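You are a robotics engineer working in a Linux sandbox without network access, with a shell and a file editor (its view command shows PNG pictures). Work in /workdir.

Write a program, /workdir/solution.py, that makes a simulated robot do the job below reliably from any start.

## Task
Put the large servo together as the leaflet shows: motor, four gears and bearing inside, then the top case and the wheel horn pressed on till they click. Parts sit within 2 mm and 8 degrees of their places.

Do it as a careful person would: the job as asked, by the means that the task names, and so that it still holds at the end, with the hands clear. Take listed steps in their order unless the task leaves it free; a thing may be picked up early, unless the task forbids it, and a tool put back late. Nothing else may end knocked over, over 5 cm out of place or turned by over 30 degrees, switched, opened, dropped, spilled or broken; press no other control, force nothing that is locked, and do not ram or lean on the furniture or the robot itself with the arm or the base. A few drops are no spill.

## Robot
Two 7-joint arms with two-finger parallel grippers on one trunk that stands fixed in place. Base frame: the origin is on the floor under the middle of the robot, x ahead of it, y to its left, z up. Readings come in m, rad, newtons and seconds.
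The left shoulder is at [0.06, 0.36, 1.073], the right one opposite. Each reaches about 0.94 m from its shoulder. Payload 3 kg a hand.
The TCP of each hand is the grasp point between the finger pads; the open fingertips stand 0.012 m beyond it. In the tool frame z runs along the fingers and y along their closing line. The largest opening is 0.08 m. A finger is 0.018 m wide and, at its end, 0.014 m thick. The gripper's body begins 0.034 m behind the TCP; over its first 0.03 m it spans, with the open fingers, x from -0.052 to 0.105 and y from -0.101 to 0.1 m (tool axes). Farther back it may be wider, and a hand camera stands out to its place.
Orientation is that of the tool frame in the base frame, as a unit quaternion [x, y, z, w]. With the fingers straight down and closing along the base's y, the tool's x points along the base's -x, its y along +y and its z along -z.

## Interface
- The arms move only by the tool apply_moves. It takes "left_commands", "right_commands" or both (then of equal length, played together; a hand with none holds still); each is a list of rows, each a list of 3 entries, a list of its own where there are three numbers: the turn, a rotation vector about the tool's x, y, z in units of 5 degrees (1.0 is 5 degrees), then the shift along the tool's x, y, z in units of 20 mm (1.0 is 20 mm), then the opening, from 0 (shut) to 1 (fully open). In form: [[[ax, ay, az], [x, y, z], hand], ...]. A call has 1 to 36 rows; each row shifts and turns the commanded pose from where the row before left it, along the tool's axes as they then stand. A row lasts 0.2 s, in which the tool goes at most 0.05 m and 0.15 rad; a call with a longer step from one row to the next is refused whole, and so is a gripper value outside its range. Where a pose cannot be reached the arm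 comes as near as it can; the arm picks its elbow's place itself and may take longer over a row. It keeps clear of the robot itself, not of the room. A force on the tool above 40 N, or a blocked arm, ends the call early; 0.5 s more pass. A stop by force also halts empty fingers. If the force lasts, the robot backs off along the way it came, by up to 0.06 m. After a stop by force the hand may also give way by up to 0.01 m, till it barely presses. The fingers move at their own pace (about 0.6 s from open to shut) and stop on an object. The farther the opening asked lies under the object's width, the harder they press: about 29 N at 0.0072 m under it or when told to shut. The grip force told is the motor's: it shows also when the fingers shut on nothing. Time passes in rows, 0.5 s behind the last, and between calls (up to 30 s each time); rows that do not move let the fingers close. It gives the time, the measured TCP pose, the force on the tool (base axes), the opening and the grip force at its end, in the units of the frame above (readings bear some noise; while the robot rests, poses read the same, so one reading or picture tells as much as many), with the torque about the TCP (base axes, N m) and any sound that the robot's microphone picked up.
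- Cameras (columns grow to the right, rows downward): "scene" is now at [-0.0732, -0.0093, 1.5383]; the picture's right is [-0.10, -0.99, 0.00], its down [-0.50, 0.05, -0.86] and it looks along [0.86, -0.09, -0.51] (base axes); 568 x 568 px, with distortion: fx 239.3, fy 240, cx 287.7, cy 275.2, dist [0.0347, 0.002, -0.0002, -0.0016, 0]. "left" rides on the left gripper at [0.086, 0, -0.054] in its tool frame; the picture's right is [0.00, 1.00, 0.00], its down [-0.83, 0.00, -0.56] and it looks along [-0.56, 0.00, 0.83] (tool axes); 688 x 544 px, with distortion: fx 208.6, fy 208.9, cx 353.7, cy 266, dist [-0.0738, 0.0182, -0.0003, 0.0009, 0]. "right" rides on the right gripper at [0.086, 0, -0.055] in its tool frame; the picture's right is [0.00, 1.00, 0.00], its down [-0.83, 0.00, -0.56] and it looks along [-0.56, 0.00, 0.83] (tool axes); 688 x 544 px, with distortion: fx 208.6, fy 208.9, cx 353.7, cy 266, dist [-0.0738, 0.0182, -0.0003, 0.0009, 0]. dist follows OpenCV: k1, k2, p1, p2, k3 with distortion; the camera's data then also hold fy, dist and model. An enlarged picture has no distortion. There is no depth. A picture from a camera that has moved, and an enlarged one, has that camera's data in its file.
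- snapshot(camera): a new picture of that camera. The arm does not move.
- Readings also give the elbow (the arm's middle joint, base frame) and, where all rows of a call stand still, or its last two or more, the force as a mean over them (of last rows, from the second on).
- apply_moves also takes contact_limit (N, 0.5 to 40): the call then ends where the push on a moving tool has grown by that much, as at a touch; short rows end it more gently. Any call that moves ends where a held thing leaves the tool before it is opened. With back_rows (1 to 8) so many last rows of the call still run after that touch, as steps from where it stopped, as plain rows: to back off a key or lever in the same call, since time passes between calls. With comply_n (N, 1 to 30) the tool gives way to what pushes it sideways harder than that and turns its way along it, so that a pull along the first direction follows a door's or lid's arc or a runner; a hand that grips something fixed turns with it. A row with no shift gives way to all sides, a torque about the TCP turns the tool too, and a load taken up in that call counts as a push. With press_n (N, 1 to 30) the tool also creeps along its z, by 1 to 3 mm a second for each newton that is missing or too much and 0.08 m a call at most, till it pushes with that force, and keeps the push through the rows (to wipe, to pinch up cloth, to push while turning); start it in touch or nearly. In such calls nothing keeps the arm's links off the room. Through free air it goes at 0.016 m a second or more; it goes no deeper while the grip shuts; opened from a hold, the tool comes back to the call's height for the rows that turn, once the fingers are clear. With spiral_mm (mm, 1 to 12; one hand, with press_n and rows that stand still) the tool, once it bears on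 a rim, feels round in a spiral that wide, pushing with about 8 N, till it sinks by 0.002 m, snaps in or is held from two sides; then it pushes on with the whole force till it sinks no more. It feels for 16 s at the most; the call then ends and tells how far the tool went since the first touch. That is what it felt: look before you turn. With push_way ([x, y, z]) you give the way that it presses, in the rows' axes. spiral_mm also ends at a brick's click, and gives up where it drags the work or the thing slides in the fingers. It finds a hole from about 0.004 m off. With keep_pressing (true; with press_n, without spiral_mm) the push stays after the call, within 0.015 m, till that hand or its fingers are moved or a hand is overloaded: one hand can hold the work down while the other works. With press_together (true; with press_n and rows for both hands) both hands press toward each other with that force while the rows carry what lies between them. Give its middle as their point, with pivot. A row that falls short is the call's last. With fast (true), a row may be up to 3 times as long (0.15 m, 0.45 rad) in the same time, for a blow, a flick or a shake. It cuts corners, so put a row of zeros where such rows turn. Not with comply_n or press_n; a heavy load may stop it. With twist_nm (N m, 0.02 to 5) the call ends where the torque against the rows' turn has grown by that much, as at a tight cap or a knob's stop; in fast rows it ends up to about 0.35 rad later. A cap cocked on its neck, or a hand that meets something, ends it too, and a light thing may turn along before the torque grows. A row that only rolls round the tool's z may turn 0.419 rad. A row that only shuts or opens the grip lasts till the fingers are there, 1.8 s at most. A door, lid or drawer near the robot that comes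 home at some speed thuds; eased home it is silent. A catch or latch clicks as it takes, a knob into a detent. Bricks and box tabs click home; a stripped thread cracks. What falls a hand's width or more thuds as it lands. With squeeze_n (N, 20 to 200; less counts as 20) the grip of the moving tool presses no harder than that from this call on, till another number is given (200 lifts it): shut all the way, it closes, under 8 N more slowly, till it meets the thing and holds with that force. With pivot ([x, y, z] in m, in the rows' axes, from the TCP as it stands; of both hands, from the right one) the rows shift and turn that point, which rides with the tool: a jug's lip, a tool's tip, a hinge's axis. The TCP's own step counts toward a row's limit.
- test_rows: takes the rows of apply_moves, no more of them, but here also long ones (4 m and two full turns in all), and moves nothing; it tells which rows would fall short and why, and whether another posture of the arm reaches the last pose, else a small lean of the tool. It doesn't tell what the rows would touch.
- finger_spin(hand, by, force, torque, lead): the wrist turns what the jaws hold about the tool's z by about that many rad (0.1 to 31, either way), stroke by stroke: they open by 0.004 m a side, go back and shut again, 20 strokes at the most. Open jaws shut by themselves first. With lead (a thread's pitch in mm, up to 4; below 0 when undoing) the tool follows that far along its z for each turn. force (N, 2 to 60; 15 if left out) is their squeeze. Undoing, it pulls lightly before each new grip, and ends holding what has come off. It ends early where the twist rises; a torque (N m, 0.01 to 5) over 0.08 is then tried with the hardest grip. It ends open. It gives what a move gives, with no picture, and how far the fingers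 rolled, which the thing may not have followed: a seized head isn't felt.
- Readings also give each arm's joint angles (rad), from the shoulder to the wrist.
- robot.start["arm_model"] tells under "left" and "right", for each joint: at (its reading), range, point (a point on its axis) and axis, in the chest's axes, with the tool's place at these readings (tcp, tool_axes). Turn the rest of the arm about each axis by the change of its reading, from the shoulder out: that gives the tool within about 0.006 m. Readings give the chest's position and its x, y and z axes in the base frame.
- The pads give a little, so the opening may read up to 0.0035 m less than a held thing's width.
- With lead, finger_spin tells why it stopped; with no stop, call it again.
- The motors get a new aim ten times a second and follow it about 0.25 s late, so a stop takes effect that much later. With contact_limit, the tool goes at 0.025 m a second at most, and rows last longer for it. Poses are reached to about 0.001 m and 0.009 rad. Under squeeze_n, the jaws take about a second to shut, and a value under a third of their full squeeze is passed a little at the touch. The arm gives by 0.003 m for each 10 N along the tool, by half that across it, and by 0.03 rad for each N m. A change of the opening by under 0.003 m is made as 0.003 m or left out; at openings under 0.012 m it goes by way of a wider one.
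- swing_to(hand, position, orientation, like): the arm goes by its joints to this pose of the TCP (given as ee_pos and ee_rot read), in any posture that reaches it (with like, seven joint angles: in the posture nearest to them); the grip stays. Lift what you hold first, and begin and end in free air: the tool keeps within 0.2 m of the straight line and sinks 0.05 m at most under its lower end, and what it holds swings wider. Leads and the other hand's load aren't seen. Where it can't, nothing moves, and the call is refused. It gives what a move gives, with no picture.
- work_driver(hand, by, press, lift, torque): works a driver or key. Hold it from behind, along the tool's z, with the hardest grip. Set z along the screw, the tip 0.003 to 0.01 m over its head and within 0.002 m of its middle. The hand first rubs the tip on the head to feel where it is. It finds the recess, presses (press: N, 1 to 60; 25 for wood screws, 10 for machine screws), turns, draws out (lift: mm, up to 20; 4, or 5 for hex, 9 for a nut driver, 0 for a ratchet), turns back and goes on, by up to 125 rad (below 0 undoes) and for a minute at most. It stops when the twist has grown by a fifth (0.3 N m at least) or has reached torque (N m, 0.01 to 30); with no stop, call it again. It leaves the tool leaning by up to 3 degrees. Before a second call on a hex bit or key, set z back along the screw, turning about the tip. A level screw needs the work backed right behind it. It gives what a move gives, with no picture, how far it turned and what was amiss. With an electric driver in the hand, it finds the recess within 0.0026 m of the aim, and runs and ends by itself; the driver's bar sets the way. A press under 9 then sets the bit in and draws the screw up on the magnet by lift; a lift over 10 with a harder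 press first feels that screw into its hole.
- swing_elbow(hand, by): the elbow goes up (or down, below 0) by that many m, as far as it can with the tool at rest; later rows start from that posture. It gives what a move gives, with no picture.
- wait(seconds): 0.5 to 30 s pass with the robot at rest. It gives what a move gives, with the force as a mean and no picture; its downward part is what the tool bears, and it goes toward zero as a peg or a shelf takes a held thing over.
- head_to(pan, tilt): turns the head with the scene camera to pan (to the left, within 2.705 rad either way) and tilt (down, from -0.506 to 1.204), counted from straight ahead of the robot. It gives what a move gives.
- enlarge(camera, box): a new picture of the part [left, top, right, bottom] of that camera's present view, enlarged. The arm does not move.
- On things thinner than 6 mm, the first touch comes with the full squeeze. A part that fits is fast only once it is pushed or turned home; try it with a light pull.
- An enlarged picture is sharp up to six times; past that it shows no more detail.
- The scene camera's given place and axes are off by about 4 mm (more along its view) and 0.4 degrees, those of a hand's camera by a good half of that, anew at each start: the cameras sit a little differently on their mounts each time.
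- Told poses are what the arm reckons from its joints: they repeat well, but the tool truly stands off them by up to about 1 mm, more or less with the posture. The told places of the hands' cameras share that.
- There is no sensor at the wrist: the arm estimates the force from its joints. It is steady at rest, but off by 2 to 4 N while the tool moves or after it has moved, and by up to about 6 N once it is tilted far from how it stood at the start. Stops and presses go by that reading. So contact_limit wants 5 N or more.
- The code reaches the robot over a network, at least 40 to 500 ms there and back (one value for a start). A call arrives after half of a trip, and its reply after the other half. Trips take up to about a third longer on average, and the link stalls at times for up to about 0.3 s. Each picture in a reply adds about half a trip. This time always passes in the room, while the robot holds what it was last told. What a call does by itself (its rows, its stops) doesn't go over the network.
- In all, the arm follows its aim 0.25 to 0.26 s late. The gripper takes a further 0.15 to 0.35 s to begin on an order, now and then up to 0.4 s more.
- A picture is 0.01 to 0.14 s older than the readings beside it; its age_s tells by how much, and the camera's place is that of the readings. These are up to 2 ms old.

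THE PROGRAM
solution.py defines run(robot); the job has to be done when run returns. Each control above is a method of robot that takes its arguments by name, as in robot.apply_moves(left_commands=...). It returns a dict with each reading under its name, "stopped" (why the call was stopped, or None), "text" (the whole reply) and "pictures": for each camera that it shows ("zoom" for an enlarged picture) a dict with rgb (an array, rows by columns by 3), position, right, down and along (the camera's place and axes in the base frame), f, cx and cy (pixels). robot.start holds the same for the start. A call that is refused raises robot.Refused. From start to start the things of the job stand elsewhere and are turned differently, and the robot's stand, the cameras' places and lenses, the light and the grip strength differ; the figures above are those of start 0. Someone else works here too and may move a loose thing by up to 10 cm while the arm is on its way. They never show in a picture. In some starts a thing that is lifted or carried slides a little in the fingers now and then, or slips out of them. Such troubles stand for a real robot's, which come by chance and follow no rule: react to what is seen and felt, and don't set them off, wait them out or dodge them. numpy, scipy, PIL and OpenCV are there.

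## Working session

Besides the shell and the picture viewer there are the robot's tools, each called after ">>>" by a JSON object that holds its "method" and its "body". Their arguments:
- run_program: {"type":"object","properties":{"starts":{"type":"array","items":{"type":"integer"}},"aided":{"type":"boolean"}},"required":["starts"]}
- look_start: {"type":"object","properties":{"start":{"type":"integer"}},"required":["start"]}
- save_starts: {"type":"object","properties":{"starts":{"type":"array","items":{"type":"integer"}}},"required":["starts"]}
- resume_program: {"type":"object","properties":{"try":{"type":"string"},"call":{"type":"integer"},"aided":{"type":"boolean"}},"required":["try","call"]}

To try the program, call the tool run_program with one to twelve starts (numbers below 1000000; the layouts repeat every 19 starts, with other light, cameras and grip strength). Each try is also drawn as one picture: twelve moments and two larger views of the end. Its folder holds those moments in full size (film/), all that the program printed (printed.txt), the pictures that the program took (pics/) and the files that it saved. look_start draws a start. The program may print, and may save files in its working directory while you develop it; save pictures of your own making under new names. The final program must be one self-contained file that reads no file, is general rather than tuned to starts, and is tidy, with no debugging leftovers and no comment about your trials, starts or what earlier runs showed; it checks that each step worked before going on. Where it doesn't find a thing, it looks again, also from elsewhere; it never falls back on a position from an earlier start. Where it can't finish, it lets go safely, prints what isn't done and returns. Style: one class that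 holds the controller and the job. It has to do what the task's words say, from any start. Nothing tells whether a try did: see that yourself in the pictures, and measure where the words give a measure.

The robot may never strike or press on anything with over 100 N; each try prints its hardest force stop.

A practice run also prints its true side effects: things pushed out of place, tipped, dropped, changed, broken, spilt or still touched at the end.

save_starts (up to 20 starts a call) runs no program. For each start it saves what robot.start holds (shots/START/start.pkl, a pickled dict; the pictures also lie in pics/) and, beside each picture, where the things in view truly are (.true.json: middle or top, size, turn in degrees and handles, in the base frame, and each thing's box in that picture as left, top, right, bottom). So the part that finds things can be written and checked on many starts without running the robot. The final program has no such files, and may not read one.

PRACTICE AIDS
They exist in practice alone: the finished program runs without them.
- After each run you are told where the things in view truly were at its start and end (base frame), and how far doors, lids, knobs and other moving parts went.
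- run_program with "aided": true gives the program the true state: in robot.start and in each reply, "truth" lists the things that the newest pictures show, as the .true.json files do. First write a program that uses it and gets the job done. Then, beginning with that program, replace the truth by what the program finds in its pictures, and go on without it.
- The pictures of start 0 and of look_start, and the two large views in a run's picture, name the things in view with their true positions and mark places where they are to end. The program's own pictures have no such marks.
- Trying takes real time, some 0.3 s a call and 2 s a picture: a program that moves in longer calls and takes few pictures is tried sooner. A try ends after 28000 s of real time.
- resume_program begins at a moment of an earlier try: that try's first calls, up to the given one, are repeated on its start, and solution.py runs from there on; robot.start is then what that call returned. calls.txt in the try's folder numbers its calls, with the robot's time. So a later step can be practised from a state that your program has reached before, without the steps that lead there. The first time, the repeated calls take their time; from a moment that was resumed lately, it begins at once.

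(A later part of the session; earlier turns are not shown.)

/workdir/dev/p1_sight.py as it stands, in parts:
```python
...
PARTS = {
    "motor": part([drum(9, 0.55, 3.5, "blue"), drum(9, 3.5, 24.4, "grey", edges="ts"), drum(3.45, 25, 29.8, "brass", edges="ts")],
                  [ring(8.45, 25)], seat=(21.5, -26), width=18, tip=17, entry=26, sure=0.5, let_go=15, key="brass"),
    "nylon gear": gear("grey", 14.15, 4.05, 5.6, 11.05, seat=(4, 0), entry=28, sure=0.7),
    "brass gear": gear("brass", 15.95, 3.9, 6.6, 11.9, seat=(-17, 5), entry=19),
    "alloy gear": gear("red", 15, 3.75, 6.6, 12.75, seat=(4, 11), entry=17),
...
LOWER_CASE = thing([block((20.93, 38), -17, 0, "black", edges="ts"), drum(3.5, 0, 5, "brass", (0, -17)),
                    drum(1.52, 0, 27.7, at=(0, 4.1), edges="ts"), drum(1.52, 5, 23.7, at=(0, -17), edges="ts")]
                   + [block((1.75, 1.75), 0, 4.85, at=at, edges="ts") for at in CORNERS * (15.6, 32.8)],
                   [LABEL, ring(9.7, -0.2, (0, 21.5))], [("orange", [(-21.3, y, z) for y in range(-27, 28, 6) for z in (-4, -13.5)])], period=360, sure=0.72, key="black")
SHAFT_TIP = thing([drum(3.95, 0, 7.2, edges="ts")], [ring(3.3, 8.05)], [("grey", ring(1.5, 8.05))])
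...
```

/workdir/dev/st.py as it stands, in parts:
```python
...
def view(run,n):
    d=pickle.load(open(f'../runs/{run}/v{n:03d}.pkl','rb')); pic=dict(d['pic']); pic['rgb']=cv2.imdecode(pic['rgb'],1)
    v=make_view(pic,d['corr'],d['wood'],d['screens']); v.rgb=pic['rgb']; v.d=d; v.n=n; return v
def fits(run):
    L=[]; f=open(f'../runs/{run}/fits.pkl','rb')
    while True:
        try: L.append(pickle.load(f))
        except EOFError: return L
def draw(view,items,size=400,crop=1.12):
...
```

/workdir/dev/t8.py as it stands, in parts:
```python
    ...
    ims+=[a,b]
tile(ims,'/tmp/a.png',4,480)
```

```bash
cd /workdir/runs; grep -E "SPIRAL|stop|slide_in|seated [a-z ]+ [-0-9N][0-9.o]*n?e? \(|press|LOST|tip" 016*/log.txt | cut -c1-330
```

```text
  87.2   stop stopped in row 4 (right hand): the force on the tool changed by as much as was asked; the  short [ -0.68   0.3  -13.33] [ 0.4 -1.2  1.1]
  92.1   SPIRAL t: 92.1 | left_ee_pos: [0.4803, 0.3998, 1.0427] | left_ee_rot: [0.0, 1.0, 0.001, 0.003] | left_ft_force: [0.0, -1.1, 1.7] | left_mean force: [0.1, -1.04, 1.89] | left_ft_torque: [0.08, -0.02, -0.19] | left_opening: 0.0799 | left_gripper_force: 0.0 | left_joint angles: [-0.058, -0.349, -0.037, 2.52, -0.016, 0.965,
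  92.1   stop stopped in row 3 (right hand): it sank and bears again, or is held from two sides; the com short  [ 2.2 -0.5 -1.2]
  92.1 slide_in motor short -3.974035012253239 (0.0s)
  98.0 sight_seated motor 0.5831390966937987 (0.4s)
 130.1   stop stopped in row 5 (left hand): the force on the tool changed by as much as was asked; the c short [ -0.6    0.27 -30.93] [ 0.  -1.9  0.6]
 135.6   SPIRAL t: 135.6 | left_ee_pos: [0.7749, 0.0153, 0.8043] | left_ee_rot: [0.57, 0.818, -0.043, 0.066] | left_ft_force: [-0.9, -1.1, 2.5] | left_mean force: [-1.11, -1.15, 5.84] | left_ft_torque: [0.08, -0.01, 0.06] | left_opening: 0.0086 | left_gripper_force: 35.6 | left_joint angles: [0.223, 1.124, 0.34, 1.07, -0.25, 0.8
 135.6   stop stopped in row 3 (left hand): it sank and bears again, or is held from two sides; the comm short  [-0.9 -1.1  2.5]
 135.6 slide_in nylon gear short 0.8283810385779589 (0.0s)
 141.8 sight_seated nylon gear 0.7041092628395516 (0.4s)
 167.7   stop stopped in row 4 (left hand): the force on the tool changed by as much as was asked; the c short [ -1.01  -0.11 -21.84] [-0.3 -1.   3.1]
 172.5   SPIRAL t: 172.5 | left_ee_pos: [0.7741, -0.005, 0.8091] | left_ee_rot: [0.495, 0.857, -0.071, 0.127] | left_ft_force: [0.0, -0.9, 3.2] | left_mean force: [-1.35, -0.72, 8.01] | left_ft_torque: [0.06, 0.02, 0.01] | left_opening: 0.0101 | left_gripper_force: 35.7 | left_joint angles: [0.204, 1.086, 0.365, 1.19, -0.22, 0.6
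 172.5   stop stopped in row 3 (left hand): it sank and bears again, or is held from two sides; the comm short  [ 0.  -0.9  3.2]
 172.5 slide_in brass gear short 0.9409642054025653 (0.0s)
 178.6 sight_seated brass gear 0.8024006803633481 (0.4s)
 203.9   stop stopped in row 4 (left hand): the force on the tool changed by as much as was asked; the c short [ -1.11   0.01 -19.88] [-0.1 -2.   1. ]
 208.6   SPIRAL t: 208.6 | left_ee_pos: [0.7753, 0.0153, 0.8153] | left_ee_rot: [0.701, 0.702, -0.088, 0.089] | left_ft_force: [-0.7, -1.7, 2.6] | left_mean force: [-0.81, -1.75, 6.68] | left_ft_torque: [0.12, -0.06, -0.04] | left_opening: 0.0101 | left_gripper_force: 35.8 | left_joint angles: [0.119, 1.15, 0.492, 1.056, -0.264,
 208.6   stop stopped in row 3 (left hand): it sank and bears again, or is held from two sides; the comm short  [-0.7 -1.7  2.6]
 208.6 slide_in alloy gear short 0.8781555304559561 (0.0s)
 214.7 sight_seated alloy gear 0.587243437688471 (0.4s)
 243.8   stop stopped in row 5 (left hand): the force on the tool changed by as much as was asked; the c short [ -0.87   0.46 -10.28] [-0.1 -1.   3.2]
 247.6   SPIRAL t: 247.6 | left_ee_pos: [0.7748, -0.0052, 0.8282] | left_ee_rot: [0.42, 0.901, -0.046, 0.096] | left_ft_force: [-0.3, -1.4, 4.6] | left_mean force: [-1.18, -0.9, 9.01] | left_ft_torque: [0.13, 0.07, 0.05] | left_opening: 0.0072 | left_gripper_force: 36.1 | left_joint angles: [0.241, 1.066, 0.339, 1.136, -0.276, 0
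 247.6   stop stopped in row 3 (left hand): it sank and bears again, or is held from two sides; the comm short  [-0.3 -1.4  4.6]
 247.6 slide_in output gear short 1.3812431795382736 (0.0s)
 253.5 sight_seated output gear 0.651988532360633 (0.4s)
 276.9     48 line_up tip 1.52 [0.65 0.44 0.81] [776.85  -6.47 822.4 ] yaw -0.4 tilt 0.0
 281.1     50 line_up tip 1.58 [0.68 0.45 0.94] [776.64  -6.37 822.33] yaw -0.4 tilt 0.0
 284.8   stop stopped in row 4 (right hand): the force on the tool changed by as much as was asked; the  short [ -0.92  -0.17 -25.09] [ 1.  -0.2  1.2]
 302.0   SPIRAL t: 302.0 | left_ee_pos: [0.4803, 0.3997, 1.0426] | left_ee_rot: [0.001, 1.0, -0.001, 0.0] | left_ft_force: [-1.9, 0.7, 2.2] | left_mean force: [-1.99, 0.2, 1.66] | left_ft_torque: [-0.1, -0.06, 0.02] | left_opening: 0.0142 | left_gripper_force: 0.1 | left_joint angles: [-0.215, -0.347, 0.117, 2.515, 0.049, 0.972,
 302.0   stop None short  [0.3 4.7 8.6]
 302.0 slide_in bearing short 23.189520493904638 (0.1s)
 305.6     52 line_up tip 0.00 [0. 0. 0.] [775.92  -7.7  822.12] yaw -0.4 tilt 0.0
 308.3   stop stopped in row 4 (right hand): the force on the tool changed by as much as was asked; the  short [  0.09   0.6  -24.93] [ 2.  -0.3  2.3]
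 315.5   SPIRAL t: 315.5 | left_ee_pos: [0.4804, 0.3995, 1.0426] | left_ee_rot: [0.001, 1.0, -0.001, 0.0] | left_ft_force: [-1.8, 0.7, 2.9] | left_mean force: [-1.83, 0.81, 2.82] | left_ft_torque: [-0.15, -0.04, 0.0] | left_opening: 0.0142 | left_gripper_force: 0.1 | left_joint angles: [-0.215, -0.347, 0.117, 2.515, 0.049, 0.972
 315.5   stop stopped in row 3 (right hand): it sank and bears again, or is held from two sides; the com short  [0.4 1.1 3.2]
 315.5 slide_in bearing short 3.5259623619431295 (0.0s)
 319.9     54 line_up tip 1.59 [0.69 0.45 0.95] [776.51  -7.39 822.07] yaw -0.4 tilt 0.0
 322.8   stop stopped in row 4 (right hand): the force on the tool changed by as much as was asked; the  short [ -0.96   0.21 -25.05] [-0.1 -1.2  0.4]
 340.1   SPIRAL t: 340.1 | left_ee_pos: [0.4802, 0.3996, 1.0426] | left_ee_rot: [0.001, 1.0, -0.001, 0.0] | left_ft_force: [-1.2, 0.6, 2.3] | left_mean force: [-1.88, 0.72, 2.94] | left_ft_torque: [-0.11, -0.01, -0.09] | left_opening: 0.0142 | left_gripper_force: 0.0 | left_joint angles: [-0.215, -0.347, 0.115, 2.515, 0.049, 0.9
 340.1   stop None short  [2.8 2.3 9.7]
 340.1 slide_in bearing short 22.84981075285293 (0.0s)
 343.7     56 line_up tip 0.00 [0. 0. 0.] [775.13  -7.19 822.36] yaw -0.3 tilt 0.0
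 347.6   stop stopped in row 9 (right hand): the force on the tool changed by as much as was asked; the  short [-0.01 -0.15 -5.89] [ 0.8 -1.5  1. ]
 364.8   SPIRAL t: 364.8 | left_ee_pos: [0.4803, 0.3996, 1.0426] | left_ee_rot: [0.001, 1.0, -0.001, 0.0] | left_ft_force: [-0.9, 0.8, 1.6] | left_mean force: [-1.26, 0.61, 1.95] | left_ft_torque: [-0.14, 0.0, -0.09] | left_opening: 0.0142 | left_gripper_force: 0.1 | left_joint angles: [-0.215, -0.347, 0.115, 2.515, 0.049, 0.972
 364.8   stop None short  [ 7.3 -0.1  8.2]
 364.8 slide_in bearing short 3.2867040748531053 (0.1s)
 369.2     58 line_up tip 0.00 [0. 0. 0.] [774.98  -7.37 822.29] yaw -0.3 tilt 0.0
 373.0   stop stopped in row 9 (right hand): the force on the tool changed by as much as was asked; the  short [ 0.82 -0.18 -4.81] [0.4 0.6 2.3]
 373.0 slide_in bearing short 2.8090571171703687 (0.0s)
 379.1 sight_seated bearing 1.7970064966602872 (0.4s)
 393.9     64 line_up tip 1.14 [0.65 0.42 0.37] [775.9   -6.25 822.18] yaw -0.5 tilt 0.0
 397.9     66 line_up tip 1.33 [0.64 0.42 0.5 ] [776.14  -6.   822.37] yaw -0.5 tilt 0.0
 401.8   stop stopped in row 9 (right hand): the force on the tool changed by as much as was asked; the  short [-0.75  0.55 -4.63] [-1.6 -2.4  1.8]
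 401.8 slide_in bearing short 2.6336971837121155 (0.0s)
 407.8 sight_seated bearing 2.0557051663292887 (0.3s)
 421.3     72 line_up tip 1.15 [0.64 0.42 0.38] [776.55  -6.03 822.15] yaw -0.5 tilt 0.0
 425.3     74 line_up tip 1.26 [0.64 0.41 0.46] [776.73  -6.19 822.2 ] yaw -0.5 tilt 0.0
 428.1   stop stopped in row 5 (right hand): the force on the tool changed by as much as was asked; the  short [ -0.43  -0.75 -23.28] [1.  0.4 1.1]
 435.6   SPIRAL t: 435.6 | left_ee_pos: [0.4804, 0.3996, 1.0426] | left_ee_rot: [0.001, 1.0, -0.001, 0.0] | left_ft_force: [-1.5, -0.1, 1.7] | left_mean force: [-1.41, 0.14, 1.97] | left_ft_torque: [0.01, -0.17, -0.1] | left_opening: 0.0142 | left_gripper_force: 0.1 | left_joint angles: [-0.215, -0.347, 0.115, 2.515, 0.049, 0.97
 435.6   stop stopped in row 3 (right hand): it sank and bears again, or is held from two sides; the com short  [ 0.5 -1.   1.6]
 435.6 slide_in bearing short 1.4848841978231349 (0.0s)
 441.7 sight_seated bearing 1.6567099411088286 (0.3s)
 455.3     80 line_up tip 1.12 [0.65 0.42 0.35] [775.97  -6.65 822.07] yaw -0.4 tilt 0.0
 459.5     82 line_up tip 1.49 [0.65 0.42 0.61] [775.89  -6.65 822.17] yaw -0.4 tilt 0.0
 462.2   stop stopped in row 4 (right hand): the force on the tool changed by as much as was asked; the  short [ -0.76  -0.23 -23.99] [0.1 1.2 0.6]
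 473.6   SPIRAL t: 473.6 | left_ee_pos: [0.4804, 0.3996, 1.0426] | left_ee_rot: [0.001, 1.0, -0.001, 0.0] | left_ft_force: [-0.9, -0.1, 2.0] | left_mean force: [-0.81, -0.17, 1.72] | left_ft_torque: [0.05, -0.13, -0.09] | left_opening: 0.0142 | left_gripper_force: 0.0 | left_joint angles: [-0.215, -0.347, 0.115, 2.515, 0.049, 0.
 473.6   stop stopped in row 3 (right hand): it sank and bears again, or is held from two sides; the com short  [2.1 1.1 2.5]
 473.6 slide_in bearing short 1.8931709876550258 (0.0s)
 479.5 sight_seated bearing 1.9718413737673461 (0.4s)
 493.8     88 line_up tip 1.16 [0.64 0.42 0.38] [776.07  -5.92 822.09] yaw -0.5 tilt 0.0
 497.9     90 line_up tip 1.40 [0.64 0.41 0.56] [775.99  -6.09 822.18] yaw -0.6 tilt 0.0
 500.6   stop stopped in row 4 (right hand): the force on the tool changed by as much as was asked; the  short [ -1.19  -0.32 -24.21] [0.7 0.1 1.3]
 510.9   SPIRAL t: 510.9 | left_ee_pos: [0.4804, 0.3997, 1.0425] | left_ee_rot: [0.001, 1.0, -0.001, 0.0] | left_ft_force: [-1.2, 0.2, 3.1] | left_mean force: [-1.25, -0.26, 2.67] | left_ft_torque: [0.01, -0.11, -0.08] | left_opening: 0.0142 | left_gripper_force: 0.0 | left_joint angles: [-0.213, -0.347, 0.115, 2.515, 0.049, 0.9
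 510.9   stop stopped in row 3 (right hand): it sank and bears again, or is held from two sides; the com short  [ 1.7 -0.8  3.6]
 510.9 slide_in bearing short 1.5062749840499237 (0.0s)
 517.0 sight_seated bearing 1.283642433936051 (0.3s)
 546.2   stop stopped in row 8 (right hand): the force on the tool changed by as much as was asked; the  short [ -0.72  -0.2  -14.97] [ 1.7 -1.2  0.9]
 553.5   SPIRAL t: 553.5 | left_ee_pos: [0.4804, 0.3997, 1.0425] | left_ee_rot: [0.001, 1.0, -0.001, 0.0] | left_ft_force: [-2.4, -0.8, 2.9] | left_mean force: [-2.22, -0.59, 3.2] | left_ft_torque: [0.09, -0.23, -0.12] | left_opening: 0.0142 | left_gripper_force: 0.0 | left_joint angles: [-0.213, -0.347, 0.113, 2.515, 0.049, 0.9
 553.5   stop stopped in row 3 (right hand): it sank and bears again, or is held from two sides; the com short  [ 0.1 -0.3  0.2]
 553.5 slide_in top case short 4.970048442116081 (0.0s)
 561.8 slide_in top case short 1.6813786689351673 (0.0s)
 565.8 press heard: snap (0.0s)
 571.6 sight_seated top case -1.4020846906927305 (0.3s)
 594.9     106 line_up tip 1.47 [0.69 0.39 0.87] [775.65  -6.81 823.11] yaw -0.6 tilt 0.0
 599.1     108 line_up tip 1.30 [0.64 0.33 0.91] [775.84  -6.79 822.91] yaw -0.6 tilt 0.0
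 602.7   stop stopped in row 5 (right hand): the force on the tool changed by as much as was asked; the  short [ -0.41  -0.03 -10.1 ] [-0.1 -1.1  1.2]
 605.5   SPIRAL t: 605.5 | left_ee_pos: [0.4805, 0.3998, 1.0425] | left_ee_rot: [0.001, 1.0, -0.001, 0.0] | left_ft_force: [-1.2, 0.3, 1.8] | left_mean force: [-1.25, -0.15, 1.59] | left_ft_torque: [-0.04, -0.15, -0.05] | left_opening: 0.0142 | left_gripper_force: 0.0 | left_joint angles: [-0.213, -0.347, 0.113, 2.515, 0.049, 0.
 605.5   stop stopped in row 3 (right hand): it sank and bears again, or is held from two sides; the com short  [-1.2 -0.6  1.3]
 605.5 slide_in horn short 2.504983477533642 (0.0s)
 610.5 press heard: snap (0.0s)
 616.6 sight_seated horn 0.8534512807550522 (0.5s)
```

```bash
cd /workdir/runs; awk '$1>253 && $1<445' 016*/log.txt | grep -v SPIRAL | cut -c1-150 | sed 's/stopped in row.*short/ short/' | head -90; awk '$1>517' 016*/log.txt | grep -v SPIRAL | cut -c1-150 | sed 's/stopped in row.*short/ short/'
```

```text
 253.5     45 sight_seated output gear 1.26 [0.57 0.34 0.99] [775.47  -5.85 802.31] yaw -0.0 tilt 0.0
 253.5 sight_seated output gear 0.651988532360633 (0.4s)
 264.2     46 sight_loose bearing 1.34 [0.74 0.3  0.95] [ 705.43 -105.44  759.42] yaw 0.0 tilt 0.0
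 266.5   at [-0.04  0.08 -0.15] [0.5 0.3 1. ]
 267.6     47 sight_loose bearing 1.45 [0.76 0.35 0.94] [ 705.28 -105.39  759.84] yaw 0.0 tilt 0.0
 269.0   at [ 0.41 -0.77 -0.47] [0.3 0.5 0.7]
 270.9 pick bearing True right cost 10 pick [ 704. -105.  773.   20.   -8.] put [775.  -6. 823.  10.  -8.] jaws 14.4 (0.4s)
 275.4     48 sight_held bearing 0.82 [0.77 0.36 0.15] [774.01  -7.55 846.7 ] yaw -9.7 tilt 1.8
 276.9     49 sight_case case 1.30 [0.73 0.31 0.56] [776.02   9.89 785.4 ] yaw -0.4 tilt 0.0
 276.9     48 line_up tip 1.52 [0.65 0.44 0.81] [776.85  -6.47 822.4 ] yaw -0.4 tilt 0.0
 276.9 line_up bearing [778.93  -5.66 821.74  10.    -6.1 ] hold [ 3.49 -0.44 12.03] (0.5s)
 278.5   at [-0.63 -0.04 -0.54] [ 0.8 -0.3  1.2]
 279.6     50 sight_held bearing 0.78 [0.75 0.33 0.15] [776.38  -6.64 838.12] yaw -9.7 tilt 0.2
 281.1     51 sight_case case 1.33 [0.74 0.32 0.57] [775.96  10.1  785.33] yaw -0.4 tilt 0.0
 281.1     50 line_up tip 1.58 [0.68 0.45 0.94] [776.64  -6.37 822.33] yaw -0.4 tilt 0.0
 281.1 line_up bearing [778.83  -5.77 821.61  10.    -6.26] hold [ 3.58 -0.22 11.97] (0.4s)
 282.4   at [ 0.57 -0.23  0.19] [0.1 0.2 0.4]
 284.8   stop  short [ -0.92  -0.17 -25.09] [ 1.  -0.2  1.2]
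 302.0   stop None short  [0.3 4.7 8.6]
 302.0 slide_in bearing short 23.189520493904638 (0.1s)
 303.1   at [-0.63 -1.83 -6.01] [1.4 1.4 2.2]
 304.2     52 sight_held bearing 0.80 [0.72 0.3  0.21] [776.68  -8.17 832.05] yaw -10.7 tilt 0.4
 305.6     53 sight_case case 1.28 [0.73 0.31 0.55] [776.05   9.3  785.12] yaw -0.4 tilt 0.0
 305.6     52 line_up tip 0.00 [0. 0. 0.] [775.92  -7.7  822.12] yaw -0.4 tilt 0.0
 305.6 line_up bearing [777.29  -7.1  821.67  10.    -6.3 ] hold [ 2.83 -0.35 12.32] (0.4s)
 306.9   at [-0.39 -1.1  -1.17] [1.8 1.2 4.5]
 308.3   stop  short [  0.09   0.6  -24.93] [ 2.  -0.3  2.3]
 315.5   stop  short  [0.4 1.1 3.2]
 315.5 slide_in bearing short 3.5259623619431295 (0.0s)
 317.4   at [ 0.81  0.3  -0.27] [ 0.2 -0.3 -0.9]
 318.5     54 sight_held bearing 0.80 [0.75 0.33 0.17] [776.13  -7.56 837.35] yaw -10.2 tilt 0.7
 319.9     55 sight_case case 1.35 [0.73 0.31 0.63] [775.96   9.14 785.07] yaw -0.4 tilt 0.0
 319.9     54 line_up tip 1.59 [0.69 0.45 0.95] [776.51  -7.39 822.07] yaw -0.4 tilt 0.0
 319.9 line_up bearing [778.24  -6.79 821.65  10.    -7.  ] hold [ 3.33 -0.29 12.26] (0.4s)
 321.4   at [-0.34 -0.41 -0.35] [ 1.  -0.7 -0.5]
 322.8   stop  short [ -0.96   0.21 -25.05] [-0.1 -1.2  0.4]
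 340.1   stop None short  [2.8 2.3 9.7]
 340.1 slide_in bearing short 22.84981075285293 (0.0s)
 341.1   at [-2.04 -0.21 -5.85] [0.1 0.8 0.1]
 342.2     56 sight_held bearing 0.81 [0.72 0.31 0.21] [776.38  -7.73 832.06] yaw -9.1 tilt 0.4
 343.7     57 sight_case case 1.30 [0.74 0.32 0.54] [775.22   9.81 785.36] yaw -0.3 tilt 0.0
 343.7     56 line_up tip 0.00 [0. 0. 0.] [775.13  -7.19 822.36] yaw -0.3 tilt 0.0
 343.7 line_up bearing [775.89  -6.75 822.01  10.    -7.03] hold [ 2.37 -0.3  12.45] (0.4s)
 344.9   at [-0.59  0.05 -2.31] [1.  0.5 1. ]
 347.6   stop  short [-0.01 -0.15 -5.89] [ 0.8 -1.5  1. ]
 364.8   stop None short  [ 7.3 -0.1  8.2]
 364.8 slide_in bearing short 3.2867040748531053 (0.1s)
 366.7   at [-2.79 -0.25 -5.51] [ 0.7 -0.3 -2.1]
 367.8     58 sight_held bearing 0.83 [0.73 0.27 0.26] [772.19  -6.83 831.69] yaw -8.8 tilt 2.4
 369.2     59 sight_case case 1.31 [0.74 0.33 0.53] [775.08   9.63 785.29] yaw -0.3 tilt 0.0
 369.2     58 line_up tip 0.00 [0. 0. 0.] [774.98  -7.37 822.29] yaw -0.3 tilt 0.0
 369.2 line_up bearing [774.42  -7.48 822.99  10.    -8.97] hold [ 1.58  0.02 13.62] (0.4s)
 370.5   at [-1.62  0.08 -2.69] [ 0.6 -0.4 -1.1]
 373.0   stop  short [ 0.82 -0.18 -4.81] [0.4 0.6 2.3]
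 373.0 slide_in bearing short 2.8090571171703687 (0.0s)
 377.6     60 sight_case case 1.32 [0.73 0.3  0.63] [775.08  10.07 785.16] yaw -0.3 tilt 0.0
 379.1     61 sight_seated bearing 1.23 [0.67 0.28 0.91] [774.62  -6.76 810.96] yaw -0.3 tilt 0.0
 379.1 sight_seated bearing 1.7970064966602872 (0.4s)
 383.5     62 sight_loose bearing 1.25 [0.69 0.28 0.84] [774.52  -7.56 811.66] yaw -0.3 tilt 0.0
 385.9   at [-0.95  0.08 -0.1 ] [ 2.5  1.  -0.2]
 387.0     63 sight_loose bearing 1.35 [0.73 0.31 0.71] [774.84  -7.27 811.3 ] yaw -0.3 tilt 0.0
 388.4   at [-0.37  0.19 -0.44] [ 1.1  1.7 -0.2]
 390.0 pick bearing True right cost 12 pick [775.  -7. 825.  50.  -8.] put [775.  -7. 824.  50.  -8.] jaws 14.4 (0.3s)
 392.4     64 sight_held bearing 1.13 [0.77 0.37 0.35] [774.98  -6.9  845.53] yaw -0.2 tilt 0.5
 393.9     65 sight_case case 1.22 [0.68 0.27 0.7 ] [775.26  10.22 785.18] yaw -0.5 tilt 0.0
 393.9     64 line_up tip 1.14 [0.65 0.42 0.37] [775.9   -6.25 822.18] yaw -0.5 tilt 0.0
 393.9 line_up bearing [775.44  -6.44 823.24  50.    -8.35] hold [ 1.61 -0.23 13.98] (0.5s)
 395.4   at [-0.34 -0.16 -0.14] [1.9 0.2 0. ]
 396.5     66 sight_held bearing 1.17 [0.78 0.36 0.38] [775.42  -6.36 838.31] yaw -0.2 tilt 0.3
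 397.9     67 sight_case case 1.20 [0.67 0.27 0.72] [775.32  10.29 785.37] yaw -0.5 tilt 0.0
 397.9     66 line_up tip 1.33 [0.64 0.42 0.5 ] [776.14  -6.   822.37] yaw -0.5 tilt 0.0
 397.9 line_up bearing [775.65  -6.15 822.97  50.    -8.34] hold [ 1.55 -0.28 13.51] (0.4s)
 399.2   at [-0.15 -0.35  0.23] [ 1.2  0.5 -1.2]
 401.8   stop  short [-0.75  0.55 -4.63] [-1.6 -2.4  1.8]
 401.8 slide_in bearing short 2.6336971837121155 (0.0s)
 406.3     68 sight_case case 1.25 [0.69 0.28 0.68] [775.74   9.95 785.12] yaw -0.5 tilt 0.0
 407.8     69 sight_seated bearing 1.23 [0.69 0.27 0.83] [775.23  -7.24 811.17] yaw -0.5 tilt 0.0
 407.8 sight_seated bearing 2.0557051663292887 (0.3s)
 411.1     70 sight_loose bearing 1.24 [0.69 0.27 0.85] [775.32  -7.5  811.24] yaw -0.5 tilt 0.0
 413.4   at [-0.55 -0.18  0.02] [ 1.1 -0.2  0.6]
 414.5     71 sight_loose bearing 1.37 [0.74 0.31 0.73] [775.37  -7.36 811.21] yaw -0.5 tilt 0.0
 415.9   at [-0.1  -0.32  0.25] [0.9 1.5 3. ]
 417.5 pick bearing True right cost 12 pick [775.  -7. 826.  50.  -8.] put [775.  -7. 824.  50.  -8.] jaws 14.4 (0.3s)
 419.9     72 sight_held bearing 1.13 [0.77 0.37 0.35] [775.55  -7.27 845.66] yaw -0.5 tilt 0.7
 421.3     73 sight_case case 1.25 [0.68 0.28 0.69] [775.88  10.23 785.15] yaw -0.5 tilt 0.0
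 421.3     72 line_up tip 1.15 [0.64 0.42 0.38] [776.55  -6.03 822.15] yaw -0.5 tilt 0.0
 421.3 line_up bearing [775.89  -6.72 823.98  50.    -8.43] hold [ 1.23 -0.07 14.81] (0.4s)
 422.8   at [ 0.21 -0.08  0.02] [ 1.2 -1.4  0.7]
 423.9     74 sight_held bearing 1.21 [0.78 0.36 0.41] [776.77  -6.65 838.28] yaw -0.6 tilt 0.4
 425.3     75 sight_case case 1.23 [0.68 0.27 0.71] [776.08  10.05 785.2 ] yaw -0.5 tilt 0.0
 521.7     94 sight_loose top case 1.79 [0.78 0.51 0.93] [ 808.6  -254.35  752.02] yaw 27.7 tilt 0.0
 524.1   at [-0.04 -0.51  0.46] [ 0.3 -0.4  0. ]
 525.2     95 sight_loose top case 1.71 [0.76 0.48 0.89] [ 808.79 -254.15  752.15] yaw 27.9 tilt 0.0
 526.7   at [-0.13  0.39  0.23] [ 1.  -0.6  0.3]
 528.3 pick top case True right cost 16 pick [ 807. -257.  780.  118.  -14.] put [776.   8. 815.  89. -14.] jaws 41.5 (0.6s)
 535.5     96 sight_held top case 1.34 [0.74 0.44 0.43] [776.21   9.1  845.99] yaw -0.6 tilt 0.2
 537.1     97 sight_case case 1.56 [0.71 0.42 0.97] [775.62   9.07 785.12] yaw -0.4 tilt 0.0
 537.1 line_up top case [775.33   8.52 815.34  89.77 -14.1 ] hold [ 6.83 -0.28 29.43] (0.5s)
 539.3   at [ 0.47 -0.12 -0.14] [ 1.1 -1.  -0.4]
 540.4     98 sight_held top case 1.33 [0.73 0.43 0.43] [776.15   8.87 816.87] yaw -0.6 tilt 0.2
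 541.9     99 sight_case case 1.39 [0.67 0.36 0.97] [775.55   9.23 785.1 ] yaw -0.3 tilt 0.0
 541.9 line_up top case [775.23   8.7  815.33  89.97 -14.14] hold [ 6.87 -0.32 29.44] (0.4s)
 543.1   at [-0.23 -0.1   0.17] [ 2.2  0.3 -1.5]
 546.2   stop  short [ -0.72  -0.2  -14.97] [ 1.7 -1.2  0.9]
 553.5   stop  short  [ 0.1 -0.3  0.2]
 553.5 slide_in top case short 4.970048442116081 (0.0s)
 555.3   at [-0.13  0.5   0.27] [3.3 0.4 0.4]
 556.4     100 sight_held top case 1.35 [0.73 0.43 0.44] [775.77   9.63 817.12] yaw -0.3 tilt 0.3
 558.0     101 sight_case case 1.42 [0.67 0.37 0.98] [775.35   9.92 785.14] yaw -0.4 tilt 0.0
 558.0 line_up top case [774.78   9.18 815.62  89.98 -14.35] hold [ 6.83 -0.57 29.71] (0.4s)
 559.1   at [0.12 0.32 0.08] [1.3 0.5 1.6]
 561.8   at [0.72 0.32 3.68] [-0.4 -1.3  6.6]
 561.8 slide_in top case short 1.6813786689351673 (0.0s)
 565.8 press heard: snap (0.0s)
 570.2     102 sight_case case 1.56 [0.72 0.42 0.97] [775.8   10.41 787.39] yaw -0.1 tilt 0.0
 571.6     103 sight_seated top case 1.74 [0.76 0.49 0.95] [776.05  10.17 785.99] yaw -0.5 tilt 0.0
 571.6 sight_seated top case -1.4020846906927305 (0.3s)
 579.3     104 sight_loose horn 1.71 [0.75 0.48 0.6 ] [ 625.59 -230.11  752.34] yaw 36.1 tilt 0.0
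 581.8   at [ 0.32 -0.05 -0.67] [ 0.3 -1.3 -0.2]
 582.9     105 sight_loose horn 1.71 [0.77 0.5  0.57] [ 625.53 -230.4   752.32] yaw 36.2 tilt 0.0
 584.4   at [ 0.48  0.24 -0.35] [ 1.4 -0.4 -0.3]
 586.1 pick horn True right cost 6 pick [ 624. -230.  768.  -60.   -8.] put [775.  -7. 841.  -6.  -8.] jaws 32.4 (0.7s)
 593.3     106 sight_held horn 1.02 [0.56 0.23 0.69] [775.82  -6.97 849.39] yaw 90.4 tilt 3.2
 594.9     107 sight_case top case 1.63 [0.76 0.44 0.94] [775.72  10.27 786.11] yaw -0.6 tilt 0.0
 594.9     106 line_up tip 1.47 [0.69 0.39 0.87] [775.65  -6.81 823.11] yaw -0.6 tilt 0.0
 594.9 line_up horn [775.59  -6.71 838.75  -7.13  -5.12] hold [ 1.32 -0.09 15.58] (0.6s)
 596.4   at [ 0.11 -0.29  0.95] [1.1 0.  0.5]
 597.5     108 sight_held horn 1.60 [0.75 0.42 0.73] [775.01  -6.97 839.32] yaw 88.6 tilt 3.2
 599.1     109 sight_case top case 1.59 [0.76 0.41 0.94] [775.9   10.34 785.91] yaw -0.6 tilt 0.0
 599.1     108 line_up tip 1.30 [0.64 0.33 0.91] [775.84  -6.79 822.91] yaw -0.6 tilt 0.0
 599.1 line_up horn [775.59  -6.63 838.2   -6.48  -8.45] hold [ 1.98 -0.13 15.16] (0.5s)
 600.3   at [ 1.01 -0.17  0.5 ] [ 0.7 -0.4 -0.7]
 602.7   stop  short [ -0.41  -0.03 -10.1 ] [-0.1 -1.1  1.2]
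 605.5   stop  short  [-1.2 -0.6  1.3]
 605.5 slide_in horn short 2.504983477533642 (0.0s)
 610.5 press heard: snap (0.0s)
 615.1     110 sight_case top case 1.62 [0.75 0.43 1.  ] [775.75  10.57 785.78] yaw -0.5 tilt 0.0
 616.6     111 sight_seated horn 1.81 [0.81 0.5  0.77] [776.15  -6.17 823.63] yaw 0.1 tilt 0.0
 616.6 sight_seated horn 0.8534512807550522 (0.5s)
```

```bash
cd /workdir/dev; cat > sf.py <<'EOF'
# show fits: sf.py run n[:name] ...
from st import *
run=sys.argv[1]; Fs=fits(run); ims=[]
W={**PARTS,'case':LOWER_CASE,'tip':SHAFT_TIP}
for a in sys.argv[2:]:
    n,_,nm=a.partition(':'); n=int(n); v=view(run,n); fs=[f for f in Fs if f['n']==n and (not nm or f['name'].startswith(nm))]
    if nm=='raw': fs=[]
    if fs: v.screens=fs[-1]['screens']
    im=draw(v,[(W[f['name']],f['pose']) for f in fs[-3:]],450,1.25 if fs else 0)
    cv2.putText(im,f"{n} "+' '.join(f"{f['name'][:6]} {f['merit']:.2f}" for f in fs[-3:]),(4,14),0,.45,(0,255,255),1); ims.append(im)
c=min(3,len(ims)); ims+=[np.zeros_like(ims[0])]*(-len(ims)%c)
cv2.imwrite('/tmp/a.png',np.vstack([np.hstack(ims[i:i+c]) for i in range(0,len(ims),c)]))
EOF
python sf.py 016_start3 47 50 61 69 63 66
```

```text
(no output)
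```

View /tmp/a.png

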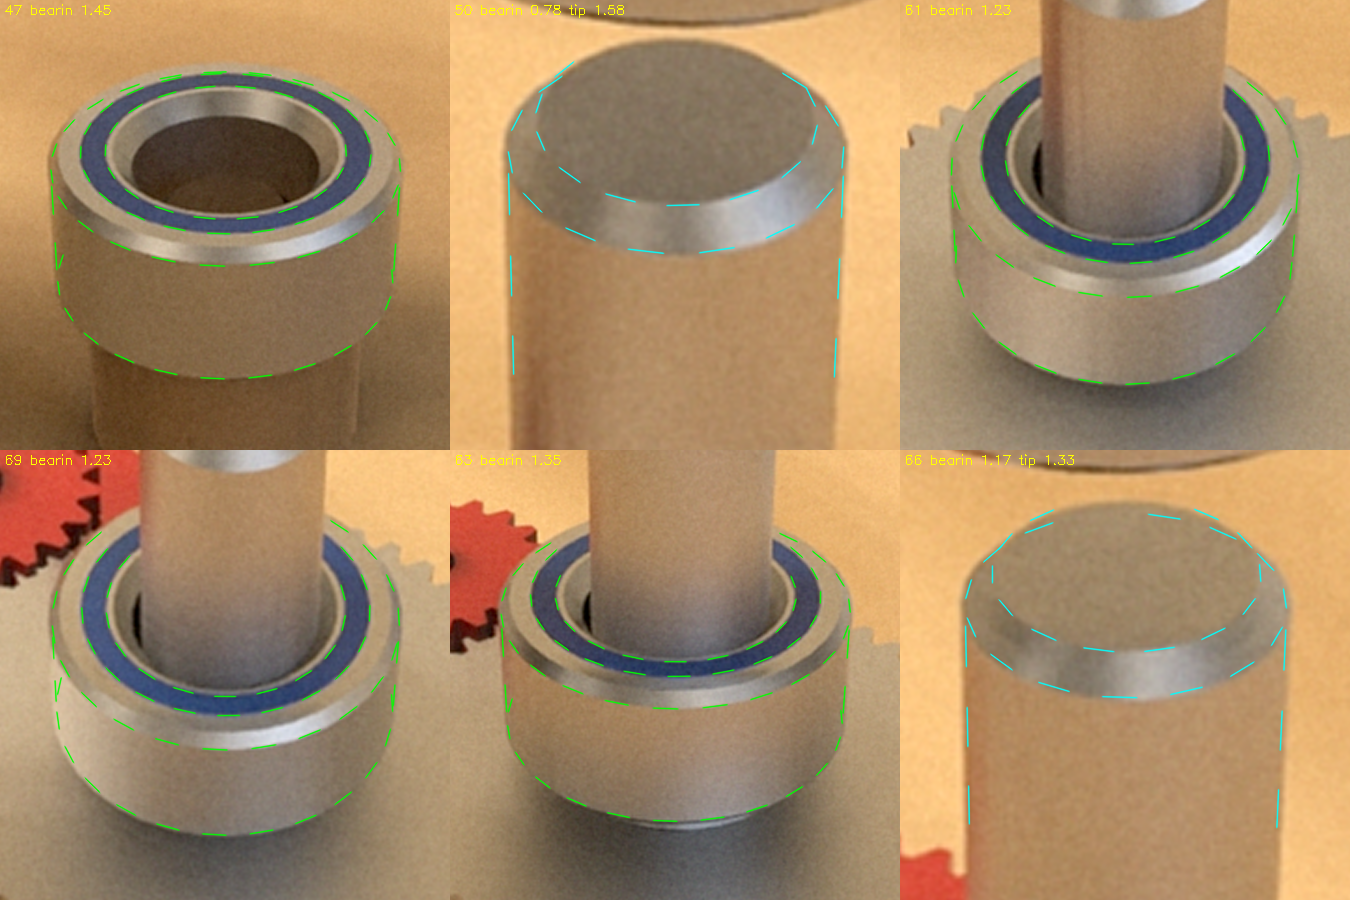

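```bash
cd /workdir/dev; python sf.py 016_start3 106:horn 108:horn 98 102 103 111
```

```text
(no output)
```

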